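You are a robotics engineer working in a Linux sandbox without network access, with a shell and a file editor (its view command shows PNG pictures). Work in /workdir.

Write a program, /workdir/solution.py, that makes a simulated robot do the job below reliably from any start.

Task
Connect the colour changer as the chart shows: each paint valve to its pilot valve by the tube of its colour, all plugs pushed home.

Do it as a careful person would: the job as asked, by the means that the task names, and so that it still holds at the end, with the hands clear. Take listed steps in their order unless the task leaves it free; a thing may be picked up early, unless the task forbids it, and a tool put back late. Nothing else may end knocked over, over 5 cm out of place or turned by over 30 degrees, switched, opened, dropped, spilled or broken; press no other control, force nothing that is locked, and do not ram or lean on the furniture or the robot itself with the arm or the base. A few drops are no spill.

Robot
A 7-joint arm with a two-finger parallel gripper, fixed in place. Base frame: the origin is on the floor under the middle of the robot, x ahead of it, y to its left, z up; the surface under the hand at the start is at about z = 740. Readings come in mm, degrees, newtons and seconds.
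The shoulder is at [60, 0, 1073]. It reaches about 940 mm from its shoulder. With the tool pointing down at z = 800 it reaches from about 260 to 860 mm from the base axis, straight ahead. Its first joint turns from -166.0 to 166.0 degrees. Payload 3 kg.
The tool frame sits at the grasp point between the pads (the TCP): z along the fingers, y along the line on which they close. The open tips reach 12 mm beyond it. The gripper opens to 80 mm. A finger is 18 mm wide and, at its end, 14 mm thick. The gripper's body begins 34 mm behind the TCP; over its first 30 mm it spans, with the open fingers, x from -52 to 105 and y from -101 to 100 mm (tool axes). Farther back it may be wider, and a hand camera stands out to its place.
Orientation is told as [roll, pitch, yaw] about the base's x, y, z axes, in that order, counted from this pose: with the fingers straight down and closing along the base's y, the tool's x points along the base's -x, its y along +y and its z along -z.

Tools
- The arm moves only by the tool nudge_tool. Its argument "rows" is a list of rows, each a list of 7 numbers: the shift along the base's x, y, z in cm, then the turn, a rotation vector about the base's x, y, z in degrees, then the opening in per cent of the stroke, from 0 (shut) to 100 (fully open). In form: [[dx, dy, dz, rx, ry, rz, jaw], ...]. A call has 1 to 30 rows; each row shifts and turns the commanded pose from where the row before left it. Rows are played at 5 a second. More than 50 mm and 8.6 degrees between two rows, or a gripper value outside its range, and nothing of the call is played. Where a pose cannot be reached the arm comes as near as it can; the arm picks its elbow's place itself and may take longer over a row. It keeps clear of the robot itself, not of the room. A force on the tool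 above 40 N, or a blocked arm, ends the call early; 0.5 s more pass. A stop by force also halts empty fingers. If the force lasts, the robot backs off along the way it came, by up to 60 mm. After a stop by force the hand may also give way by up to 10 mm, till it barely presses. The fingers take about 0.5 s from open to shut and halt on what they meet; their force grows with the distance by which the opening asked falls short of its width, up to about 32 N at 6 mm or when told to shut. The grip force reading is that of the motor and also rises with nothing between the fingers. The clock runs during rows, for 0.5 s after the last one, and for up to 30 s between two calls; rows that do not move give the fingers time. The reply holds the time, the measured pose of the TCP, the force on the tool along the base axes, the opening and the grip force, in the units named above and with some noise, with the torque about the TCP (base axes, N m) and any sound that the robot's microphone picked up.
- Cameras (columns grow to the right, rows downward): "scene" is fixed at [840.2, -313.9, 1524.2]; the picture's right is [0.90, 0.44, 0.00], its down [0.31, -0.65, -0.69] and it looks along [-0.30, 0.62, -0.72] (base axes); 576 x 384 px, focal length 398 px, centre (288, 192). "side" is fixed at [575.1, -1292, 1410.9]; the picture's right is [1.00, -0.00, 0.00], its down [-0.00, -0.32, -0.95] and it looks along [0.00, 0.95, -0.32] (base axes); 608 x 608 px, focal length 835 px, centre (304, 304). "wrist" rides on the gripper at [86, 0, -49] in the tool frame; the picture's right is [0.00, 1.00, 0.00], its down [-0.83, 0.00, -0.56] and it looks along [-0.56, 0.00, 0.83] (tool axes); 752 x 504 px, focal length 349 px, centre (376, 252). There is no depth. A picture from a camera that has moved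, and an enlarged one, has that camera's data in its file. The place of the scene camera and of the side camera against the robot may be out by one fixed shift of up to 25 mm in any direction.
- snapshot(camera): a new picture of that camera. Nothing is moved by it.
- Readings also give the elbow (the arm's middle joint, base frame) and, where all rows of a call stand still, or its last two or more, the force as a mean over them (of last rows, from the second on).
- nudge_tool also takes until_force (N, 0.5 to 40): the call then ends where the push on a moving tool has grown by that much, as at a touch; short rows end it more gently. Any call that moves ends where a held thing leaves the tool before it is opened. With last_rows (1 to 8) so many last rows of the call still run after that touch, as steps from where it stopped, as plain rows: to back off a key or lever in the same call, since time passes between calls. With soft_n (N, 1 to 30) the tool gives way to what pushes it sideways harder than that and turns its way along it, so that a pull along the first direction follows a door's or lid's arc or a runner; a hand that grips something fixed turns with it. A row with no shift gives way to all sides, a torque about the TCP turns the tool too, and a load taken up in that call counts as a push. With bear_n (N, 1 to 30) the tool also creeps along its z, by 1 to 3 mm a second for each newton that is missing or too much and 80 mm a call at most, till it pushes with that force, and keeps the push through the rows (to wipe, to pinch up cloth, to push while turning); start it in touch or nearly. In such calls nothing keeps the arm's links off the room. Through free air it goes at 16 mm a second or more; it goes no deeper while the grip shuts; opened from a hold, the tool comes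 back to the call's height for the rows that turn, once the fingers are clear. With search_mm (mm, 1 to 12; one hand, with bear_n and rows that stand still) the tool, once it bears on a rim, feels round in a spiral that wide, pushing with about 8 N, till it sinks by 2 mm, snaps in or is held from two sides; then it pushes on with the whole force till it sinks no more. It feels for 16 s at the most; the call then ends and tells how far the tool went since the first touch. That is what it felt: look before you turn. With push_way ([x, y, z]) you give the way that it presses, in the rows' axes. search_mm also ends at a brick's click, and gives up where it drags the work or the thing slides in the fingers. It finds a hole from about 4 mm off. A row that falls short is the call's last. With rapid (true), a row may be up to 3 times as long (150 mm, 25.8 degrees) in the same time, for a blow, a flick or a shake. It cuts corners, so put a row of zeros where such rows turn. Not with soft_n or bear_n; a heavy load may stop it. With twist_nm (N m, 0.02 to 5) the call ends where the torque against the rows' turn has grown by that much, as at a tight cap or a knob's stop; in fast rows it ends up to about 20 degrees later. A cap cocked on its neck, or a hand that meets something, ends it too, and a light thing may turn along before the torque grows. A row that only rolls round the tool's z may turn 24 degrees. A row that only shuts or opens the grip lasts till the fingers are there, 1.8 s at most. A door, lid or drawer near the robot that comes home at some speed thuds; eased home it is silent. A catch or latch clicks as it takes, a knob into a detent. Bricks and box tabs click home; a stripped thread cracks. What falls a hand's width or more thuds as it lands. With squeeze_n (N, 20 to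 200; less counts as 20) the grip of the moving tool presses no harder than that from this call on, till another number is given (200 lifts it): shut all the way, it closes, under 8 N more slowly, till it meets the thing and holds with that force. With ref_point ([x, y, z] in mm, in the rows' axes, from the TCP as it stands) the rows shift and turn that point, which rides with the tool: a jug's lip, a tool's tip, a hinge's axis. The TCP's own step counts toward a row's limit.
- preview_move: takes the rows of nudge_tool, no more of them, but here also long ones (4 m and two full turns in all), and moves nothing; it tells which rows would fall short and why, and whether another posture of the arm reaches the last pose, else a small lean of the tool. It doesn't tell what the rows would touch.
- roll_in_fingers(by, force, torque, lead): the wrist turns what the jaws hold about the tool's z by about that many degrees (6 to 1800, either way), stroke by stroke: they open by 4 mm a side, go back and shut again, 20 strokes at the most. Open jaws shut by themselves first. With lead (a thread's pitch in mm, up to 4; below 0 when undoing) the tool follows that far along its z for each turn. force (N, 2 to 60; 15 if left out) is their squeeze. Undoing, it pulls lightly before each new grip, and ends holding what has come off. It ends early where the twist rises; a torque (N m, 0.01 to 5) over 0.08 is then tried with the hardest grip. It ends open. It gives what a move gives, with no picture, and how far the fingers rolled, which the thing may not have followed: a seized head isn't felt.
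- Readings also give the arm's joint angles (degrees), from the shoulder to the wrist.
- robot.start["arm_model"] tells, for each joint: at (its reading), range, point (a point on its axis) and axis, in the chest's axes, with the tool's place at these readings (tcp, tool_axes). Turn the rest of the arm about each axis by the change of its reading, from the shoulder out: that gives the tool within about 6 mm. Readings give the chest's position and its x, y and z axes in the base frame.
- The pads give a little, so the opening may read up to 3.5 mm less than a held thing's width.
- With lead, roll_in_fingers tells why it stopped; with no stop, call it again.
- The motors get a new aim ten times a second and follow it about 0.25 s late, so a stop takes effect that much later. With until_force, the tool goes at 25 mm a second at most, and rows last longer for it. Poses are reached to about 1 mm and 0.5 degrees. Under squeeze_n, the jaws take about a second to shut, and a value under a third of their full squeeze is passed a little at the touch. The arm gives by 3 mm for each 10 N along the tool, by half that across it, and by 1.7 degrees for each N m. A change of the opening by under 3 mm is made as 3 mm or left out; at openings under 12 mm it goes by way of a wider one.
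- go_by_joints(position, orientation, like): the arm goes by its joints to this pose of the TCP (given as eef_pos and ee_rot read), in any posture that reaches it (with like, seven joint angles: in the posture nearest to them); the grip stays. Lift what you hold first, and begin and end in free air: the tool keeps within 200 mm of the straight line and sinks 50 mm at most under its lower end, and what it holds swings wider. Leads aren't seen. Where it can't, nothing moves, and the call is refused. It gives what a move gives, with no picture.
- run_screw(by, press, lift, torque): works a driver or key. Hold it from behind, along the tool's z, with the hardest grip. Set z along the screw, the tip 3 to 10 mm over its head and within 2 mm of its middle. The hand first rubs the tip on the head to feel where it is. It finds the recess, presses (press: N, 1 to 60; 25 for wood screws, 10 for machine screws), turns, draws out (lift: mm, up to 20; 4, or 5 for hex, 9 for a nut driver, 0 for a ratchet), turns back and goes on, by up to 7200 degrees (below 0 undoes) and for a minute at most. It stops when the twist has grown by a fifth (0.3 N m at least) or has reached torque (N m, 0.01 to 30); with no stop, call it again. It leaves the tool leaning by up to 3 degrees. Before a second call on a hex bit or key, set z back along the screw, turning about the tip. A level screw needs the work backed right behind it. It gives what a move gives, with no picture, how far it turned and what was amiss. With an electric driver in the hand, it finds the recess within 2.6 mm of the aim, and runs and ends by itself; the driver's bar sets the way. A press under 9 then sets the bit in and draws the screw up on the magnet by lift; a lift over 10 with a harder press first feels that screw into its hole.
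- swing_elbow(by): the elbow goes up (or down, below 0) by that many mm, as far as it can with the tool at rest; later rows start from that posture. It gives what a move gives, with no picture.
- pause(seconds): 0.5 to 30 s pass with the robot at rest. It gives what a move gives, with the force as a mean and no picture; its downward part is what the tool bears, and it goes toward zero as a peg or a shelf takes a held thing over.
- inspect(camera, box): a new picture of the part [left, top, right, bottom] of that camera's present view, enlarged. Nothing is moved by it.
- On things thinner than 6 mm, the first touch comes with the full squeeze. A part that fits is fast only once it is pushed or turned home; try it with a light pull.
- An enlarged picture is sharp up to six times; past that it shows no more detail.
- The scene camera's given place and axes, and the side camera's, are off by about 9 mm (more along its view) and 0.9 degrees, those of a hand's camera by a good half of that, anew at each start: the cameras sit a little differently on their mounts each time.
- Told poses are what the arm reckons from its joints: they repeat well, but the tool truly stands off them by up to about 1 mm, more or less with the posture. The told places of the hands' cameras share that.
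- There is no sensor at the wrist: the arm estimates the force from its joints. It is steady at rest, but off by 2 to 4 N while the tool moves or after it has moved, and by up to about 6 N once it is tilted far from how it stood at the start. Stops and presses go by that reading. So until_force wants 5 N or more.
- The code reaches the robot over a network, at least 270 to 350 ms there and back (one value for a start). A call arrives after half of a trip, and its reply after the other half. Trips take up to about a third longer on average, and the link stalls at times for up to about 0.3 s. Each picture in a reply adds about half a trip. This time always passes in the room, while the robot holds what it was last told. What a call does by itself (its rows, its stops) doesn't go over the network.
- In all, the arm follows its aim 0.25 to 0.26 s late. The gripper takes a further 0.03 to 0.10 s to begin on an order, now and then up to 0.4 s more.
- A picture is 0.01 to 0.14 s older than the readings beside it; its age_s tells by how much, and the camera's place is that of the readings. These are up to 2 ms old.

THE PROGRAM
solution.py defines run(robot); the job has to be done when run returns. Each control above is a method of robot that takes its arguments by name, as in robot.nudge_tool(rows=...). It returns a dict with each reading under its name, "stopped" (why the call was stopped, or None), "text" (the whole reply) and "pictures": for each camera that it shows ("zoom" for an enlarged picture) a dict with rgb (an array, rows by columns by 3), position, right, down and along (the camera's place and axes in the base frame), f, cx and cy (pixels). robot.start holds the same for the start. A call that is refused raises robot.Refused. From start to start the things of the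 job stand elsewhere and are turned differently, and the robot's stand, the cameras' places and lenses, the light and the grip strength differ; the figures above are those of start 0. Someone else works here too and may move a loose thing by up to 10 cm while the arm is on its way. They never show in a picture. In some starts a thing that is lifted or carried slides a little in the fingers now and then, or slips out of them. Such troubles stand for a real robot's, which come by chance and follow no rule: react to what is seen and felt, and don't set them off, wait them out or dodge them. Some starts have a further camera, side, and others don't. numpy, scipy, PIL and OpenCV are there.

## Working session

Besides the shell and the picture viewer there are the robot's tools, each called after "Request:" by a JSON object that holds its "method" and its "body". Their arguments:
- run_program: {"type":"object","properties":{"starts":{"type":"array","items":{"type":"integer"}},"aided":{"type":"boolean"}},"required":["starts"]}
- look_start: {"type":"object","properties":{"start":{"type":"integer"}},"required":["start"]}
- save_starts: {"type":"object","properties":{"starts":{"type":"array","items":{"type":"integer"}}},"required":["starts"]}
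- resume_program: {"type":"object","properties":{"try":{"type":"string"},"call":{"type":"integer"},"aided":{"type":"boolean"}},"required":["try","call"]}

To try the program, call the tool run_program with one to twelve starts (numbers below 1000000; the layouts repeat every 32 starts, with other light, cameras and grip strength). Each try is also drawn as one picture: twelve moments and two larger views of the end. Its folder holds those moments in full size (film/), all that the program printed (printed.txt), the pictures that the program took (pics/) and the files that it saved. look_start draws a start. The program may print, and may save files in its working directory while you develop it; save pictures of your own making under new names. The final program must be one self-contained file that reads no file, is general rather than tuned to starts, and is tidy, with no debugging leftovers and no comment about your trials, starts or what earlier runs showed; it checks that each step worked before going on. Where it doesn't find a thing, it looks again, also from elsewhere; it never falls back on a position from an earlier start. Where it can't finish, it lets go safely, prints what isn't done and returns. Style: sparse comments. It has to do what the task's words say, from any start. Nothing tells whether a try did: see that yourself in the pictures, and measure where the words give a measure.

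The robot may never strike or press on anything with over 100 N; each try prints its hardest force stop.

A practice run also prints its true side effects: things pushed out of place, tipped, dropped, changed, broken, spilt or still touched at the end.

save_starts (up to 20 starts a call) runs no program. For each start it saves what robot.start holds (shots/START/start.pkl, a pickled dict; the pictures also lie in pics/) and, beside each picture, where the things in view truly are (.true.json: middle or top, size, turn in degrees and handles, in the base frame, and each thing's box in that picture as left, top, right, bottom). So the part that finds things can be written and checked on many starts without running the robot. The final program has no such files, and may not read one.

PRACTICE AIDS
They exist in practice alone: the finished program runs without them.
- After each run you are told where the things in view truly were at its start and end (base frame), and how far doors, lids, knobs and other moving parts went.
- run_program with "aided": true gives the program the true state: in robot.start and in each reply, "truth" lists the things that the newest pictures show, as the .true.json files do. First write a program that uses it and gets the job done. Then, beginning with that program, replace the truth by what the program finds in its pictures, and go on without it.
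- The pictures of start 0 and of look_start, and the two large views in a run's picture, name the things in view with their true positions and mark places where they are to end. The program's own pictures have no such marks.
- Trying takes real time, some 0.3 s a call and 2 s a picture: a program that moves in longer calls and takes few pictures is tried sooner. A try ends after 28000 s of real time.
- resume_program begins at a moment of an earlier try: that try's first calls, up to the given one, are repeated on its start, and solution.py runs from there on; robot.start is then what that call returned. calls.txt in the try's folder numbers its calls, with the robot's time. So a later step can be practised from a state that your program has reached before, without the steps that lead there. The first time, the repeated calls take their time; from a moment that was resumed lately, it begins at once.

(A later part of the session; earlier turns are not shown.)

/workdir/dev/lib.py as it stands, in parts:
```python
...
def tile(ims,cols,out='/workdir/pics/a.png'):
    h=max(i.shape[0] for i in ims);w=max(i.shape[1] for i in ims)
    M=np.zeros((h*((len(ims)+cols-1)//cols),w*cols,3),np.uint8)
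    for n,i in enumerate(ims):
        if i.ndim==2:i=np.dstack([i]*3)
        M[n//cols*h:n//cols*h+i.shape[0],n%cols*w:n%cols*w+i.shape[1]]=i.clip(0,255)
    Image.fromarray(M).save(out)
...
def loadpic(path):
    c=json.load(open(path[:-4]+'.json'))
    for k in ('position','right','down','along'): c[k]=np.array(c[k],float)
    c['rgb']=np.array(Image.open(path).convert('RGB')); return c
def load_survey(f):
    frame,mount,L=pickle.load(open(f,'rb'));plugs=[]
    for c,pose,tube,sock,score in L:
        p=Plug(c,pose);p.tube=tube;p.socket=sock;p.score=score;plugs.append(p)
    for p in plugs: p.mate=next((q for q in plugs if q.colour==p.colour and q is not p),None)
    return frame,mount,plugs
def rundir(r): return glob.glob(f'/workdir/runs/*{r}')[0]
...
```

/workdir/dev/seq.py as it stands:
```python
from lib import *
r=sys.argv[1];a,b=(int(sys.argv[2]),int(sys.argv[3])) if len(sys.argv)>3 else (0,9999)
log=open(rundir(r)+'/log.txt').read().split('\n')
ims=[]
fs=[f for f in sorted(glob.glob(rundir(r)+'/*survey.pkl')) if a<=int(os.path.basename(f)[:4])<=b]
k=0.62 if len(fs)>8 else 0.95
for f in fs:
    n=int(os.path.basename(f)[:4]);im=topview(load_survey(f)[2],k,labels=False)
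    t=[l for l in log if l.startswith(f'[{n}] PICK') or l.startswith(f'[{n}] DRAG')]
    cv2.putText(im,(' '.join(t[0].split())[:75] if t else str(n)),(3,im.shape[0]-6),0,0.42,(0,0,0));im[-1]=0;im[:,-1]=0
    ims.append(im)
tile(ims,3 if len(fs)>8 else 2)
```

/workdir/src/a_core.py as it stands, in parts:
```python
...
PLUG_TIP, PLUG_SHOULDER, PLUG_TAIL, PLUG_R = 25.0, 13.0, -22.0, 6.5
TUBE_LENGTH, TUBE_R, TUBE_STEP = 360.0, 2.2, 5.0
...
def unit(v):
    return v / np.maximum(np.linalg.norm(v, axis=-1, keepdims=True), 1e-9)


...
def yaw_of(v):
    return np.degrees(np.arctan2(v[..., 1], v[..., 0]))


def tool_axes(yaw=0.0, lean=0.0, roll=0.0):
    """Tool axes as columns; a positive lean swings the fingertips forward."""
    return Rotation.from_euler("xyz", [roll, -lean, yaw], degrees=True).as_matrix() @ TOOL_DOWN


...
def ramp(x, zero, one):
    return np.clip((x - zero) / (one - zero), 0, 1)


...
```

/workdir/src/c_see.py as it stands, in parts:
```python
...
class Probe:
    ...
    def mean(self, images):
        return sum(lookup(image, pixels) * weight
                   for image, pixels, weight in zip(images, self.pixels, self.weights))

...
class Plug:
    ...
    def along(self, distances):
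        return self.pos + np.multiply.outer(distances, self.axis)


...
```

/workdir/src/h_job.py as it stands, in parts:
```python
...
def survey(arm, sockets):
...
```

View /workdir/pics/a.png

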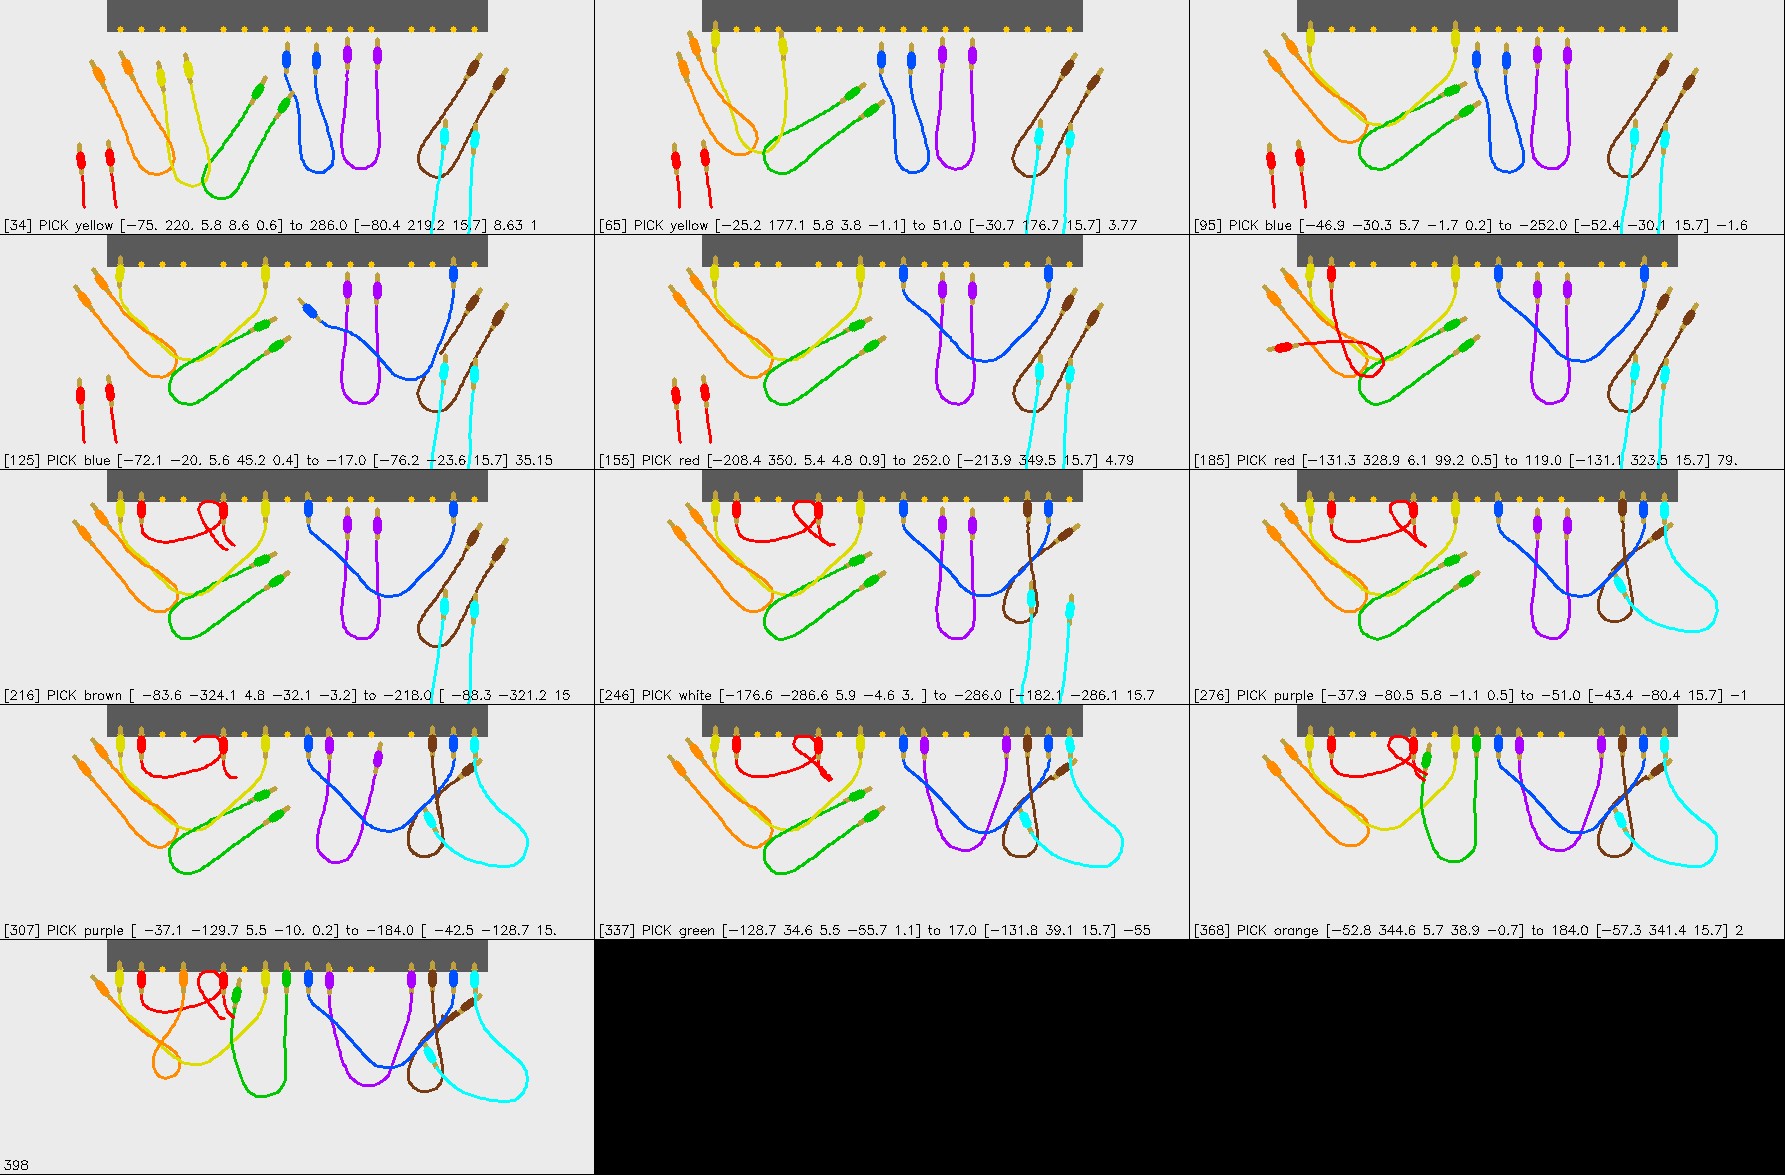

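```bash
cd /workdir/dev && python3 seq.py 009_start12 && cp ../pics/a.png ../pics/b.png && python3 seq.py 009_start25 && grep -v 'option\|cal ' ../runs/009_start18/log.txt | sed 's/seated.*//' | cut -c1-130 | sed -n 20,52p; grep -h 'stop\|reach' ../runs/009_start*/trace.txt | cut -c1-330 | awk 'NR%3==0' | head -14; grep -h seated ../runs/009_start12/log.txt | tail -2;  grep -h seated ../runs/009_start0/log.txt | tail -2
```

```text
[72] shift [-6.  -0.3  1.1]
[74] entry [5.8 0.1 0. ] [-0.5  2.3  0.3]
[75] push [17.1 -0.1 -0.2] [-18.1   2.8   4.8]
[76] pull [15.   0.1 -0.1] [ 8.6  2.  -1.5]
[94] survey 15 
[94] PICK white [-103.6 -266.2    6.7  -22.8    0.4] to -286.0 [-108.7 -264.1   15.7] -22.83 18.0
[97] hover [ 2.9 -1.2 -1.5  0.1 -0.5] 0.89 0.6
[99] down [-1.4  0.2  0.3] [-0.8  0.3  1.2]
[100] shut 11.8
[102] held [ 8.2  0.6 -0.3 -0.3  1.6] 0.69 11.8
[102] hole 0.96 [0.  0.4]
[102] shift [-6.7 -0.7 -0. ]
[104] entry [ 5.6 -0.2  0.5] [-0.4 -0.1 -0.1]
[105] push [18.5  0.1 -0.4] [-12.9   3.8   1.4]
[106] pull [15.5  0.3 -0.5] [ 9.1 -2.  -3.5]
[124] survey 15 
[124] PICK white [ -60.6 -207.3    7.1   22.7   -0.1] to -85.0 [ -65.7 -209.5   15.7] 22.7 18.0
[127] hover [ 0.3 -0.1 -0.  -0.1 -0.5] 0.92 0.62
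[129] down [-2.1 -0.2  0.1] [-0.1  0.3  1.7]
[130] shut 11.8
[132] held [10.2  1.  -0.4  0.2  9.5] 0.76 11.8
[132] hole 0.93 [0.2 0.2]
[132] shift [-8.3 -1.  -3.7]
[134] entry [ 4.4 -0.3 -0.3] [ 0.3 -0.4 -0.6]
[135] push [12.7  0.3 -1.9] [-28.1   3.4   3.4]
[136] pull [7.3 0.4 0.1] [-0.3 -0.1 -1. ]
[154] survey 15 
[154] PICK blue [-56.1 -64.1   7.   25.2   0.1] to -252.0 [-61.1 -66.5  15.7] 25.23 18.0
[157] hover [ 0.6  0.1 -0.5  0.1  0.4] 0.91 0.58
[159] down [-2.7 -0.5  0. ] [-0.1  0.2  3.1]
[175] survey 15 
[175] PICK blue [-56.2 -63.9   6.6  25.9   0.3] to -252.0 [-61.2 -66.3  15.7] 25.86 18.0
[178] hover [ 0.6  0.4 -0.3  0.   0.3] 0.9 0.56
107 172.1 [ -16.8 -287.4   48.8] [  0.1 -25.1  -0.2] F [-3.3  2.8 -0.2] w 11.8 [  4.  71.   5.  53.  18.  38. -52.] ['heard: snap', 'stops so far: 1, the hardest at 45 N', 'stopped in row 7: the force on the tool passed its limit at 45 N (the readings are from after the stop); the commanded pose is now the measured one']
110 176.9 [ -17.2 -287.4   48.9] [  0.2 -25.   -0.1] F [-0.4  1.3 -0.9] w 18.9 [  4.  71.   5.  52.  18.  38. -52.] ['stops so far: 1, the hardest at 45 N']
113 182.2 [-179.3 -231.2  199.4] [ 0.  27.2  0.1] F [-0.   1.4  0.3] w 80.0 [ 17.  47. -12.  66.  -8.  89. -36.] ['stops so far: 1, the hardest at 45 N']
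119 188.6 [-130.8   -0.6  199.2] [-0.1 12.1 -0.2] F [-0.9  0.5 -0.6] w 80.0 [ 31.  24.  -6. 103.  -2.  64. -18.] ['stops so far: 1, the hardest at 45 N']
125 195.5 [-61.1 328.8 199.6] [-0.1 27.1 -0.2] F [0.1 1.2 0.5] w 80.0 [50. 44.  6. 70.  1. 93. 11.] ['stops so far: 1, the hardest at 45 N']
130 208.1 [ -87.5 -232.4   74.2] [  0.  -24.9  14.6] F [-0.9  1.3 -1.4] w 18.0 [ -2.  50.  11.  87.  23.  31. -74.] ['stops so far: 1, the hardest at 45 N']
133 217.6 [-45.5 -85.8  36.7] [ -0.1 -24.6  -0.2] F [-0.6  0.1 -0.7] w 11.8 [ 16.  48.   7. 100.  28.  11. -52.] ['stops so far: 1, the hardest at 45 N']
137 224.1 [-19.5 -86.   48.8] [  0.1 -24.2  -0.1] F [-15.9   4.2   2. ] w 11.5 [ 19.  50.   4.  94.  26.  15. -48.] ['heard: snap', 'stops so far: 1, the hardest at 45 N']
140 228.2 [-20.3 -85.4  49.2] [  0.3 -24.8  -0.4] F [ 0.2  0.5 -2. ] w 18.6 [ 18.  49.   5.  95.  26.  14. -48.] ['stops so far: 1, the hardest at 45 N']
143 233.4 [-180.  -231.6  199.8] [-0.2 27.2 -0.2] F [-0.6  2.2  1.1] w 80.0 [ 21.  48. -18.  66.  -4.  89. -38.] ['stops so far: 1, the hardest at 45 N']
149 239.8 [-130.8   -1.2  199.2] [ 0.  12.2  0.1] F [-0.6  0.1  0.5] w 80.0 [ 37.  25. -13. 103.   1.  64. -21.] ['stops so far: 1, the hardest at 45 N']
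155 246.9 [-60.9 328.7 199. ] [ 0.  27.2 -0.3] F [-1.1  0.9  1.3] w 80.0 [56. 44. -2. 70.  6. 93.  8.] ['stops so far: 1, the hardest at 45 N']
160 256.9 [-184.4   55.7   74.6] [  0.1 -24.6   0.2] F [ 0.1  0.5 -0.6] w 18.0 [  4.  28.  31. 137.  55.  -9. -72.] ['stops so far: 1, the hardest at 45 N']
163 266.8 [-46.2 215.4  36. ] [ -0.1 -24.8  -0.2] F [-0.7  0.4 -0.7] w 11.5 [ 59.  43.  -7. 113.  52.   1. -42.] ['stops so far: 1, the hardest at 45 N']
[396] survey 16 seated [('red', -13.0), ('orange', -13.7), ('orange', -12.8), ('yellow', -14.0), ('yellow', -12.9), ('blue', -13.5), ('blue', -13.4), ('white', -14.1), ('white', -13.2), ('brown', -14.1), ('brown', -12.7)]
[427] survey 16 seated [('red', -13.1), ('orange', -13.6), ('orange', -12.6), ('yellow', -13.9), ('yellow', -12.7), ('green', -14.4), ('blue', -13.4), ('blue', -13.2), ('white', -14.0), ('white', -13.2), ('brown', -13.9), ('brown', -12.9)]
[368] survey 16 seated [('red', -14.6), ('red', -13.1), ('yellow', -11.9), ('yellow', -11.2), ('green', -12.8), ('blue', -12.5), ('blue', -12.7), ('purple', -15.0), ('purple', -14.0), ('white', -14.5), ('brown', -11.5)]
[398] survey 16 seated [('red', -14.9), ('red', -13.2), ('orange', -12.5), ('yellow', -12.0), ('yellow', -11.4), ('green', -12.7), ('blue', -12.4), ('blue', -12.5), ('purple', -15.0), ('purple', -14.1), ('white', -14.3), ('brown', -11.5)]
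```

View /workdir/pics/b.png

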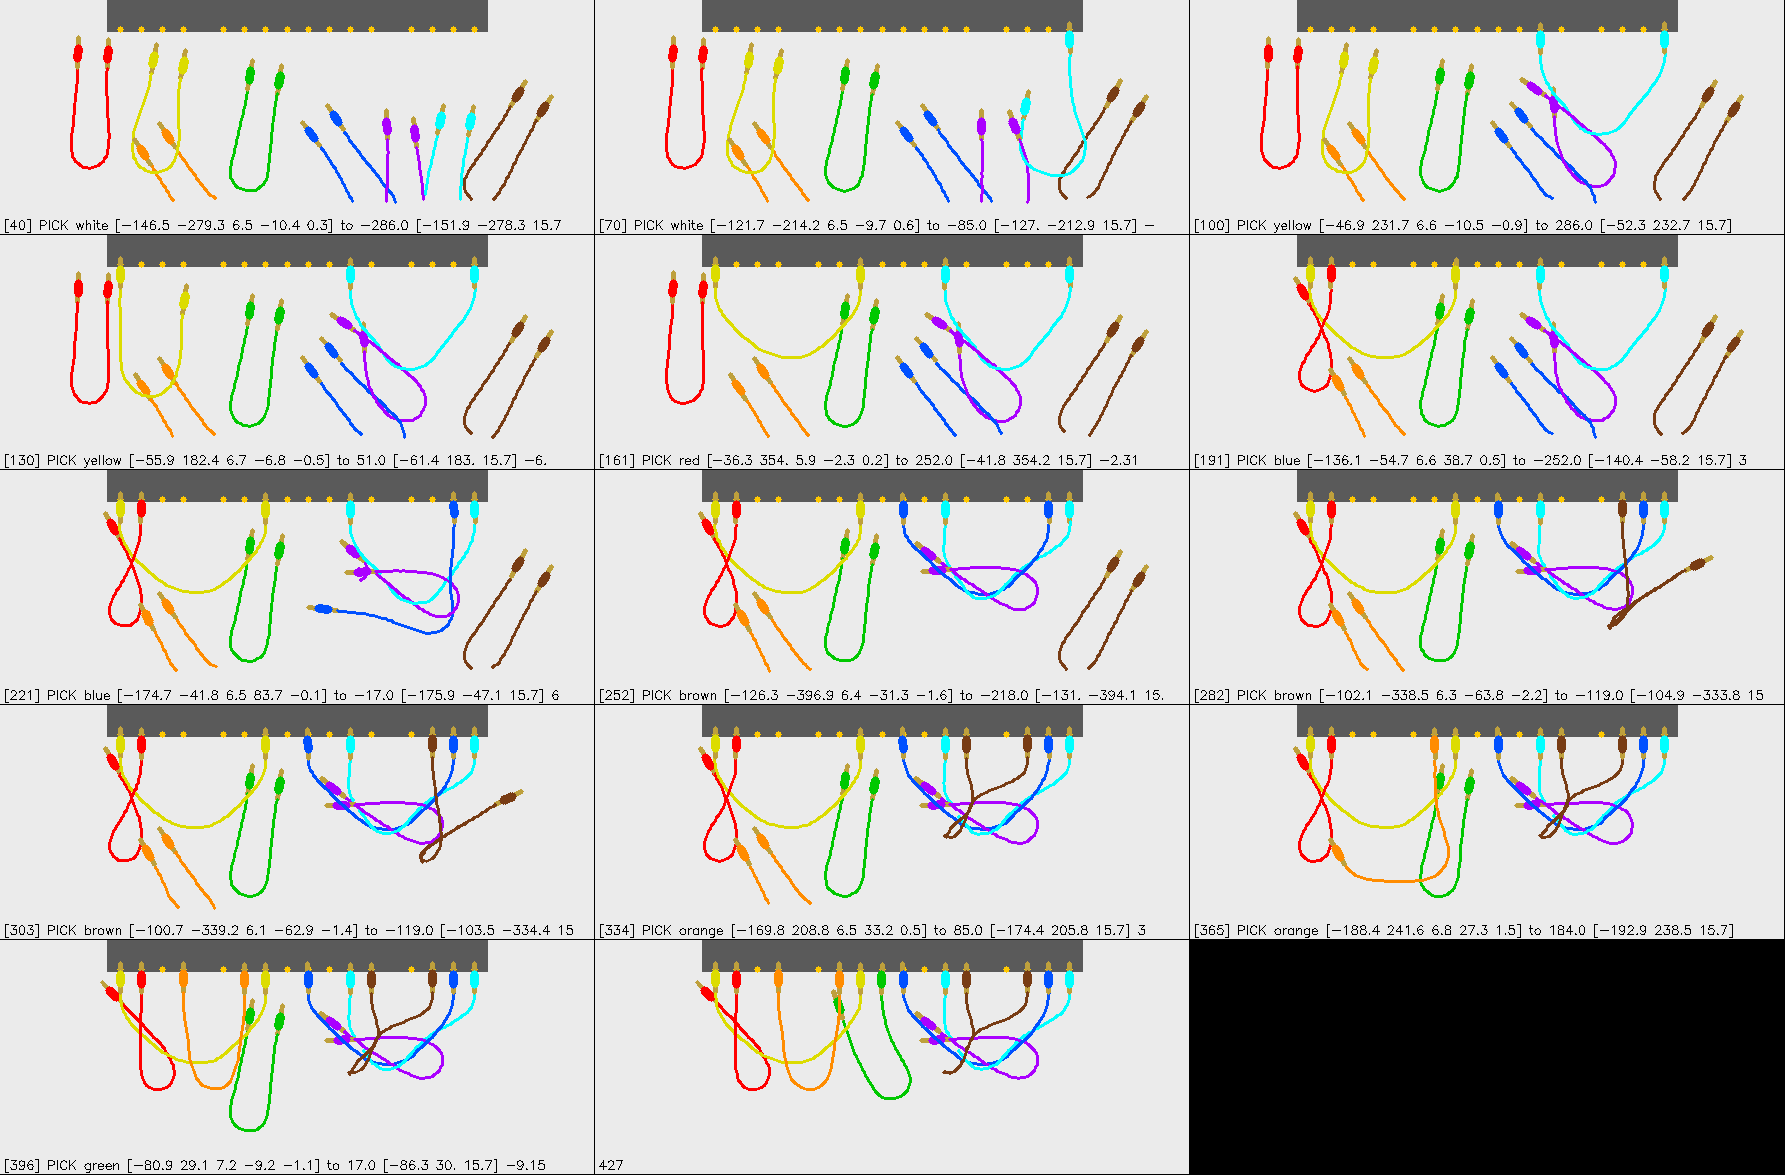

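View /workdir/pics/a.png

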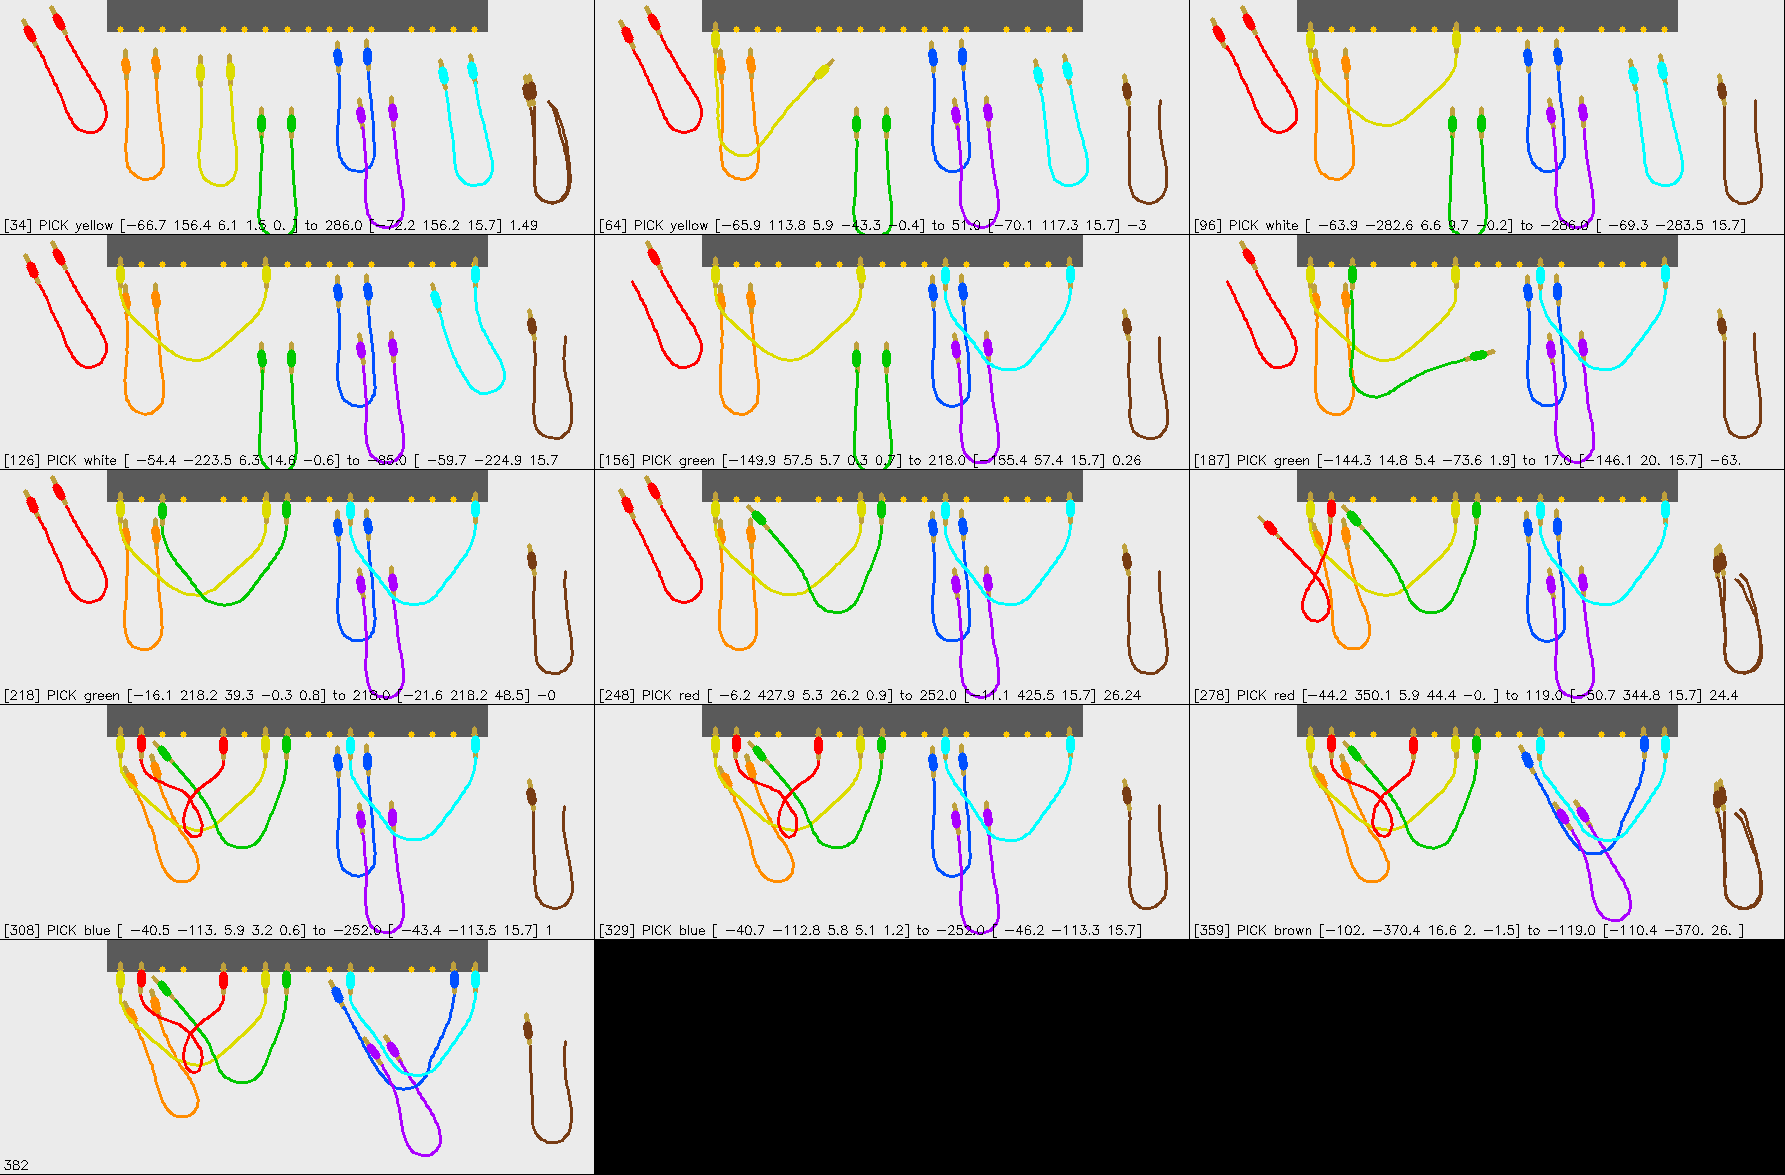

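```bash
cd /workdir/dev && for s in 0 12 18 25; do echo start $s; grep '\] push' ../runs/009_start$s/log.txt | while read l; do n=$(echo $l | sed 's/\[\([0-9]*\)\].*/\1/'); t=$(grep "^$n " ../runs/009_start$s/trace.txt); p=$(grep "^\[$((n+1))\] pull" ../runs/009_start$s/log.txt | sed 's/.*\] \[//'); echo "$(echo $t | sed 's/w .*//; s/\] \[[^]]*\] F/] F/') $(echo $t | grep -o 'heard: [a-z, ]*') pull $p"; done; done | tr -s ' '; grep -ho 'heard: [a-z, ]*' ../runs/009_*/trace.txt | sort | uniq -c
cat > t6.py <<'E'
from lib import *
ims=[]
for r in ('009_start0','009_start18'):
    for f in sorted(glob.glob(rundir(r)+'/pics/*zoom*.png'))[:12 if r[-2]=='t' else 4]:
        p=loadpic(f);ims.append(cv2.resize(p['rgb'],None,fx=.5,fy=.5))
print(p['rgb'].shape,p['f'])
tile(ims,4)
E
python3 t6.py
```

```text
start 0
45 76.4 [-15.9 286.7 48.6] F [-32.1 0.3 6.7] heard: snap pull 9.2 0.9 -3.8]
76 131.1 [-16. 51.4 48.3] F [-31.4 3.7 9.2] heard: snap pull 6.7 -2.9 -2.8]
106 183.5 [ -17.6 -252.3 48.2] F [-23.2 7.9 5.8] heard: snap pull 5. -2.1 -0.5]
136 236.1 [-16.4 -16.9 48.8] F [-21.8 4.5 5.2] heard: snap pull 9.8 -1.6 -2.9]
166 287.6 [-17.4 252.3 48.2] F [-24.9 2.1 6.5] heard: snap pull 11.1 1.5 -1.3]
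197 344.9 [-22.4 119.1 49. ] F [-11.4 0.8 3.4] heard: snap pull 8.7 -1.3 -3.7]
227 396.6 [ -17.2 -218.3 48. ] F [-34.2 11.2 8.2] heard: snap pull 8.4 -3.6 -1.9]
257 450.1 [ -18.4 -286.2 47.7] F [-30.1 11.4 6.1] heard: snap pull 6.4 -3.2 -3.5]
287 501.3 [-19.2 -50.9 47.8] F [-20.3 3.6 3.4] heard: snap pull 9.3 -1.5 -2.5]
318 557.8 [ -18. -184.3 49.6] F [-19.7 5.7 3.6] heard: snap pull 9.4 -3. -3. ]
348 610.2 [-17.2 17.4 49.4] F [-23.2 3.7 5.5] heard: snap pull 8.2 -1.8 -0.7]
379 666.9 [-17.2 184.4 48.6] F [-25.1 -0.9 7.8] heard: snap pull 9.1 -1.4 -4.2]
start 12
51 82.2 [ -18.1 -286.2 49.3] F [-26.2 5.5 5.4] heard: snap pull 10.2 -3.5 -3.6]
81 132.6 [-19. -84.4 50.3] F [-15.1 3.7 3. ] heard: snap pull 10.4 -0.8 -2. ]
111 178.9 [-18.1 286.5 49.7] F [-28.7 -2.1 6.5] heard: snap pull 8.5 0.6 -2.5]
141 228.4 [-19.2 51.2 49. ] F [-21.2 -1. 5. ] heard: snap pull 9.9 1.8 -2.6]
172 280.1 [-17.6 252.4 48.5] F [-19.3 -2. 5.3] heard: snap pull 5.7 5. -2.3]
202 329.8 [ -18.7 -251.8 48.7] F [-15.8 3.8 5.7] heard: snap pull 7.6 -0.9 -1.4]
232 378.2 [-20.9 -16.6 47. ] F [-11.5 1.1 1.8] heard: snap pull 8. -1.6 -2.3]
263 429.9 [ -18.2 -217.6 48.6] F [-23. 0.7 2.9] heard: snap pull 4.3 -1.2 1.3]
314 513.7 [ -21.2 -118.5 49.8] F [-10.7 0.9 1.3] heard: snap pull 9.6 -0.3 -3.1]
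345 564.5 [-19.2 85.1 49.2] F [-22. 0.9 2.9] heard: snap pull 9.8 -2.1 -1.4]
376 618.9 [-18.8 184.6 50.3] F [-24.4 -1.2 5. ] heard: snap pull 10.7 0.3 0.5]
407 671.0 [-19.9 17.6 49. ] F [-12.2 1. 4.6] heard: snap pull 10.3 0.7 -1.5]
start 18
45 73.1 [-18.6 285.6 48.5] F [-20.2 -1.2 2.9] heard: snap pull 10.7 3.4 -3.6]
75 123.6 [-19.3 50.6 49.9] F [-17.3 2.2 4.1] heard: snap pull 8.6 2. -1.5]
105 174.5 [ -18.7 -286.6 48.6] F [-12.6 3.8 1.7] heard: snap pull 9.1 -2. -3.5]
135 225.2 [-26.1 -85.7 43.4] F [-28.1 4.1 4. ] pull -0.3 -0.1 -1. ]
start 25
45 71.2 [-18.6 285.4 48.2] F [-29.2 -2.5 2.8] heard: snap pull 8.3 -1.6 -2.9]
76 122.9 [-18.4 49.6 49.3] F [-28.1 2.2 2.4] heard: snap pull 7.6 -0.8 -3.3]
107 172.1 [ -16.8 -287.4 48.8] F [-3.3 2.8 -0.2] heard: snap pull 10. -1.7 1. ]
137 224.1 [-19.5 -86. 48.8] F [-15.9 4.2 2. ] heard: snap pull 9.1 -2.7 -4. ]
167 273.1 [-19.7 217.7 48.1] F [-15.3 -0.9 1. ] heard: snap pull 10.7 -2.4 -4.5]
198 324.9 [-22. 16.1 49.2] F [-12.4 0.8 0.7] heard: snap pull 8.3 -2.5 -4. ]
229 375.3 [-13.9 218.4 50.5] F [-5.9 0.8 1. ] pull 1.1 0.8 -0.4]
259 425.2 [-16.5 251.5 49.5] F [-17.8 -0.9 1. ] heard: snap pull 8. 1.2 -3.5]
289 476.6 [-25.1 118.4 48.3] F [-13.8 -0.1 1.5] pull 6.2 -1.6 -1. ]
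340 557.8 [ -18.9 -253.1 48.8] F [-19.1 8.5 0.5] heard: snap pull 5.9 -1.2 -2.3]
      1 heard: pop
     35 heard: snap
(504, 752, 3) 1065.5
```

View /workdir/pics/a.png

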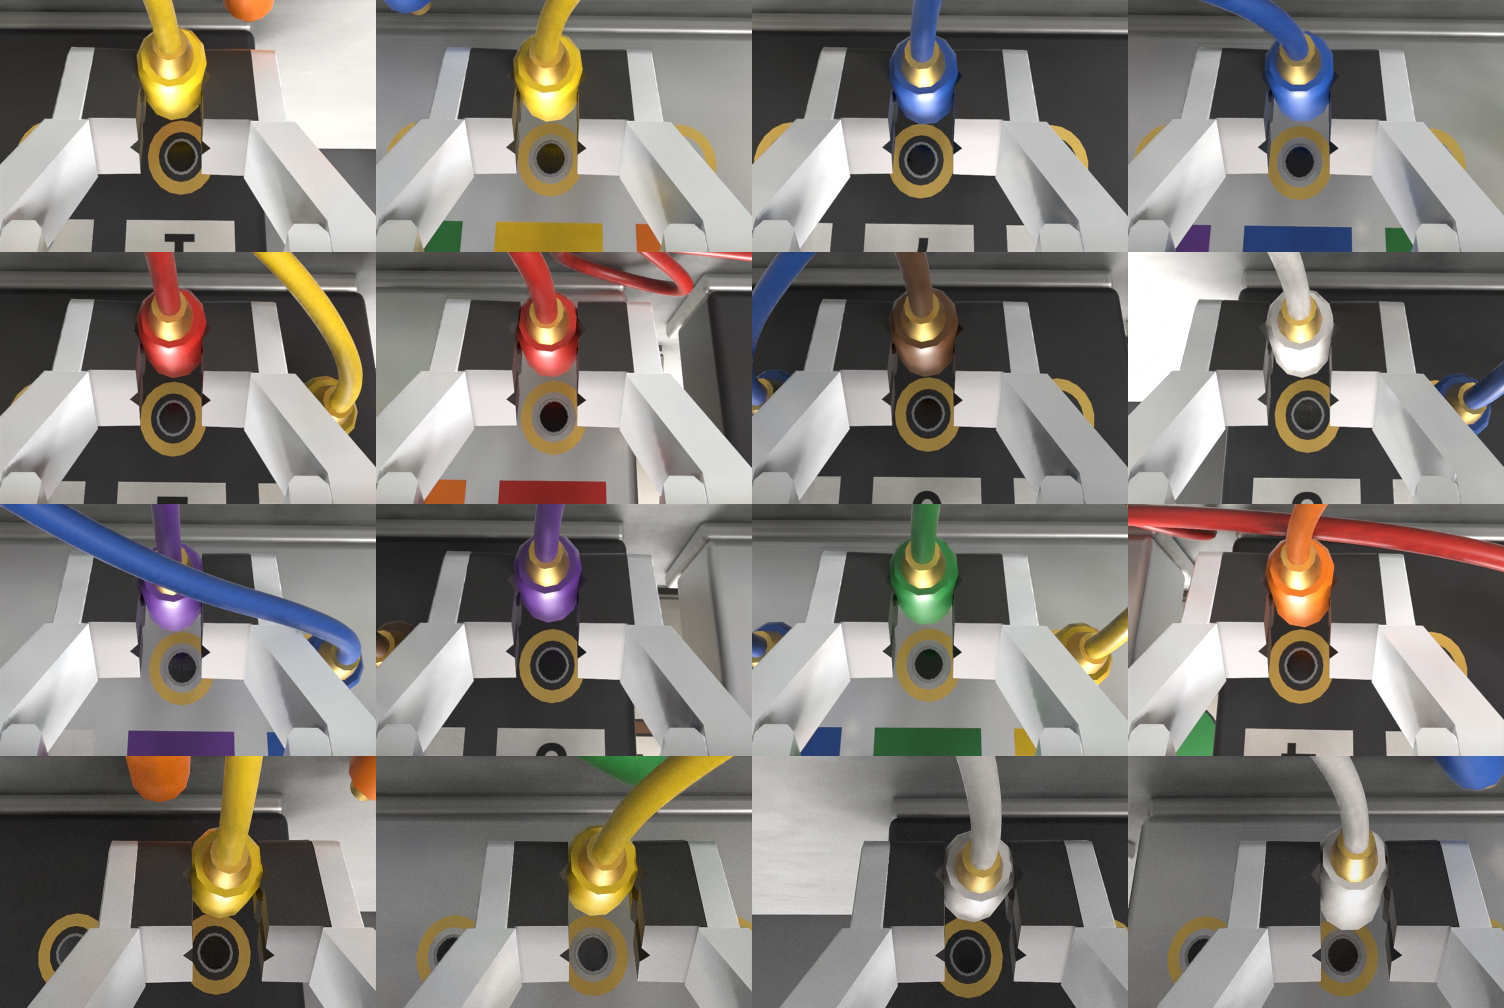

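```bash
cd /workdir/dev && cat > ../src/e_a_rod.py <<'E'
# A tube with its two plugs as a chain of links on the bench
LINK, LINKS = 20.0, 22
BENDING, PLUG_DRAG, SET_BEND, LIFTED = 100.0, 3.0, 0.5, 5.0


def resample(line, count):
    arc = np.r_[0, np.linalg.norm(np.diff(line, axis=0), axis=1).cumsum()]
    return np.stack([np.interp(np.linspace(0, arc[-1], count), arc, column) for column in line.T], 1)


def chain_of(plug):
    """The chain's joints from this plug to its mate; an unseen stretch is taken as a bow."""
    line, back = plug.tube[:, :2], plug.mate.tube[::-1, :2]
    full = int(TUBE_LENGTH / TUBE_STEP) + 1
    if len(line) < len(back):
        line = line[:max(full - len(back), 1)]
    else:
        back = back[-max(full - len(line), 1):]
    gap, missing = back[0] - line[-1], TUBE_STEP * (full + 1 - len(line) - len(back))
    middle, out = line[-1] + gap / 2, unit(gap[::-1] * [1, -1])
    out *= np.sign(out @ (middle - (line[-5:][0] + back[:5][-1]) / 2))
    depth = 0.5 * np.sqrt(max(missing ** 2 - 1.5 * gap @ gap, 0))
    turn = np.linspace(0, np.pi, 9)[:, None]
    bow = middle - gap / 2 * np.cos(turn) + depth * out * np.sin(turn)
    ends = PLUG_TAIL + LINK * np.array([2.0, 1])
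    return np.vstack([plug.along(ends)[:, :2], resample(np.vstack([line, bow, back]), LINKS - 3),
                      plug.mate.along(ends[::-1])[:, :2]])


def slide(chain, held, fixed, steps):
    """Where a chain ends up, by bending against friction, for many ways of the held joints.

    steps: (way, step, held joint, xy); fixed: the joints that stay in a socket.
    """
    index = np.arange(LINKS + 1)
    drag = np.where((index < 3) | (index > LINKS - 3), PLUG_DRAG, 1.0)
    drag *= 0.05 + ramp(abs(index[:, None] - [*held, *fixed]).min(1), LIFTED - 2, LIFTED + 1)
    lengths = np.linalg.norm(np.diff(chain, axis=0), axis=1)
    angles = np.unwrap(np.radians(yaw_of(np.diff(chain, axis=0))))
    middle = np.exp(-0.5 * ((index[1:-1] - LINKS / 2) / 1.3) ** 2)
    rest = SET_BEND * np.pi * np.sign(np.diff(angles) @ middle ** 0.3) * middle / middle.sum()
    stiffness = BENDING * np.r_[50, 2, np.ones(LINKS - 5), 2, 50]
    bend = np.c_[np.zeros((LINKS - 1, 2)), np.diff(np.eye(LINKS), axis=0)]
    elastic = bend.T @ (stiffness[:, None] * bend) + np.diag(np.r_[0, 0, np.full(LINKS, BENDING)])
    before = np.tri(LINKS + 1, LINKS, -1)
    state = np.tile(np.r_[chain[0], angles], (len(steps), 1))

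    def shape():
        links = lengths * np.exp(1j * state[:, 2:])
        return state[:, :1] + 1j * state[:, 1:2] + links @ before.T, links

    for step in np.moveaxis(steps @ [1, 1j], 1, 0):
        start = shape()[0]
        for slack in (3.0, 0.5, 0.2, 0.1):
            joints, links = shape()
            weight, target = drag / (abs(joints - start) + slack), start.copy()
            wall = (joints.real > -6) & (abs(joints.imag) < 307)
            weight[wall], target[wall] = weight[wall] + 3, -6 + 1j * joints.imag[wall]
            weight[:, held], target[:, held] = 300, step
            weight[:, fixed], target[:, fixed] = 300, chain[fixed] @ [1, 1j]
            jacobian = np.concatenate([np.broadcast_to([1, 1j], joints.shape + (2,)),
                                       1j * links[:, None] * before], 2)
            weighted = (jacobian.conj() * weight[..., None]).swapaxes(1, 2)
            force = (weighted @ (target - joints)[..., None]).real
            force -= ((stiffness * (state @ bend.T - rest)) @ bend)[..., None]
            state += np.linalg.solve((weighted @ jacobian).real + elastic, force)[..., 0]
    joints = shape()[0]
    return np.stack([joints.real, joints.imag], -1)


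def ride(points, ways, count=20):
    """Steps of points that ride with the hand along ways of (x, y, yaw) corners."""
    poses = np.array([resample(np.array(way, float), count + 1) for way in ways])
    places, turns = poses[..., :2] @ [1, 1j], np.exp(1j * np.radians(poses[..., 2] - poses[:, :1, 2]))
    moved = places[:, 1:, None] + turns[:, 1:, None] * (points @ [1, 1j] - places[:, :1, None])
    return np.stack([moved.real, moved.imag], -1)


E
cat > t7.py <<'E'
import lib
from lib import *
import re
D=[]
for r in ('009_start0','009_start12','009_start18','009_start25'):
    fs=sorted(glob.glob(rundir(r)+'/*survey.pkl'));log=open(rundir(r)+'/log.txt').read().split('\n')
    for f,g in zip(fs,fs[1:]):
        n=int(os.path.basename(f)[:4]);t=[l for l in log if l.startswith(f'[{n}] PICK')][0]
        c=t.split()[2];v=[float(x) for x in re.findall(r'-?\d+\.?\d*',t)][1:]
        A=[p for p in load_survey(f)[2] if p.colour==c];B=[p for p in load_survey(g)[2] if p.colour==c and p.socket==v[5] and p.mate]
        if not B: continue
        a=min(A,key=lambda p:np.linalg.norm(p.pos-v[:3]))
        gp=np.array(v[6:9]);yaw=v[9];l=gp-65*tool_axes(yaw,25)[:,2];y=v[5]
        D.append((chain_of(a),[20,21,22] if a.mate.socket is not None else [],[[*gp[:2],yaw],[*l[:2],yaw],[min(l[0],-70),l[1],yaw],[-70,y,0],[-18.5,y,0]],chain_of(B[0])))
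def pred(): return [slide(c,[1,2],fx,ride(c[1:3],[w]))[0] for c,fx,w,e in D]
def err(x):
    lib.BENDING,lib.PLUG_DRAG,lib.SET_BEND,lib.LIFTED=np.exp(x[0]),np.exp(x[1]),x[2],x[3]
    return np.array([np.linalg.norm(p-d[3],axis=1).mean()+np.linalg.norm(p-d[3],axis=1)[-3:].mean()*.5 for p,d in zip(pred(),D)])
from scipy.optimize import minimize
for x0 in ([4.6,1,.5,5],[6,2,.5,3]):
    r=minimize(lambda x:np.log(5+err(x)).mean(),x0,method='Nelder-Mead',options=dict(maxfev=120,initial_simplex=np.vstack([x0,x0+np.diag([1,.7,.4,2])])))
    print(np.exp(r.x[:2]),r.x[2]*100,r.x[3],r.fun,np.sort(err(r.x)))
ims=[]
for p,d in zip(pred(),D):
    im=np.full((190,280,3),240,np.uint8);y0=d[3][:,1].mean()
    for ch,col in ((d[0],(170,170,170)),(d[3],(0,160,0)),(p,(255,0,0))):
        cv2.polylines(im,[np.c_[140-(ch[:,1]-y0)*.55,10-ch[:,0]*.55].astype(np.int32)],False,col,1,cv2.LINE_AA)
    im[-1]=0;im[:,-1]=0;ims.append(im)
tile(ims,6)
E
time python3 t7.py
```

```text
[2630.3    5.1] 92.9957464334907 1.8835021029066685 3.018471887415625 [ 2.5  2.5  3.   3.4  3.4  4.7  4.8  6.1  6.3  6.5  7.1  7.3  7.4  9.5 10.7 11.4 13.1 13.3 15.3 16.9 18.5 19.5 19.6 20.4 24.4 28.2 29.5 30.3 30.8 37.8 42.1 44.  57.5 62.1 64.7 75.2]
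[2617.     5.1] 95.92020522780682 0.020689584113915027 3.0177812766392322 [ 2.5  2.6  3.1  3.4  3.5  4.7  5.   6.1  6.5  6.5  7.4  7.5  7.6  9.9 11.4 12.6 12.9 13.6 14.8 16.9 17.9 18.9 18.9 19.7 22.5 28.  29.3 29.9 30.1 36.9 42.4 43.3 57.6 62.3 64.6 72.9]
real	1m2.085s
user	1m0.519s
sys	0m0.117s
```

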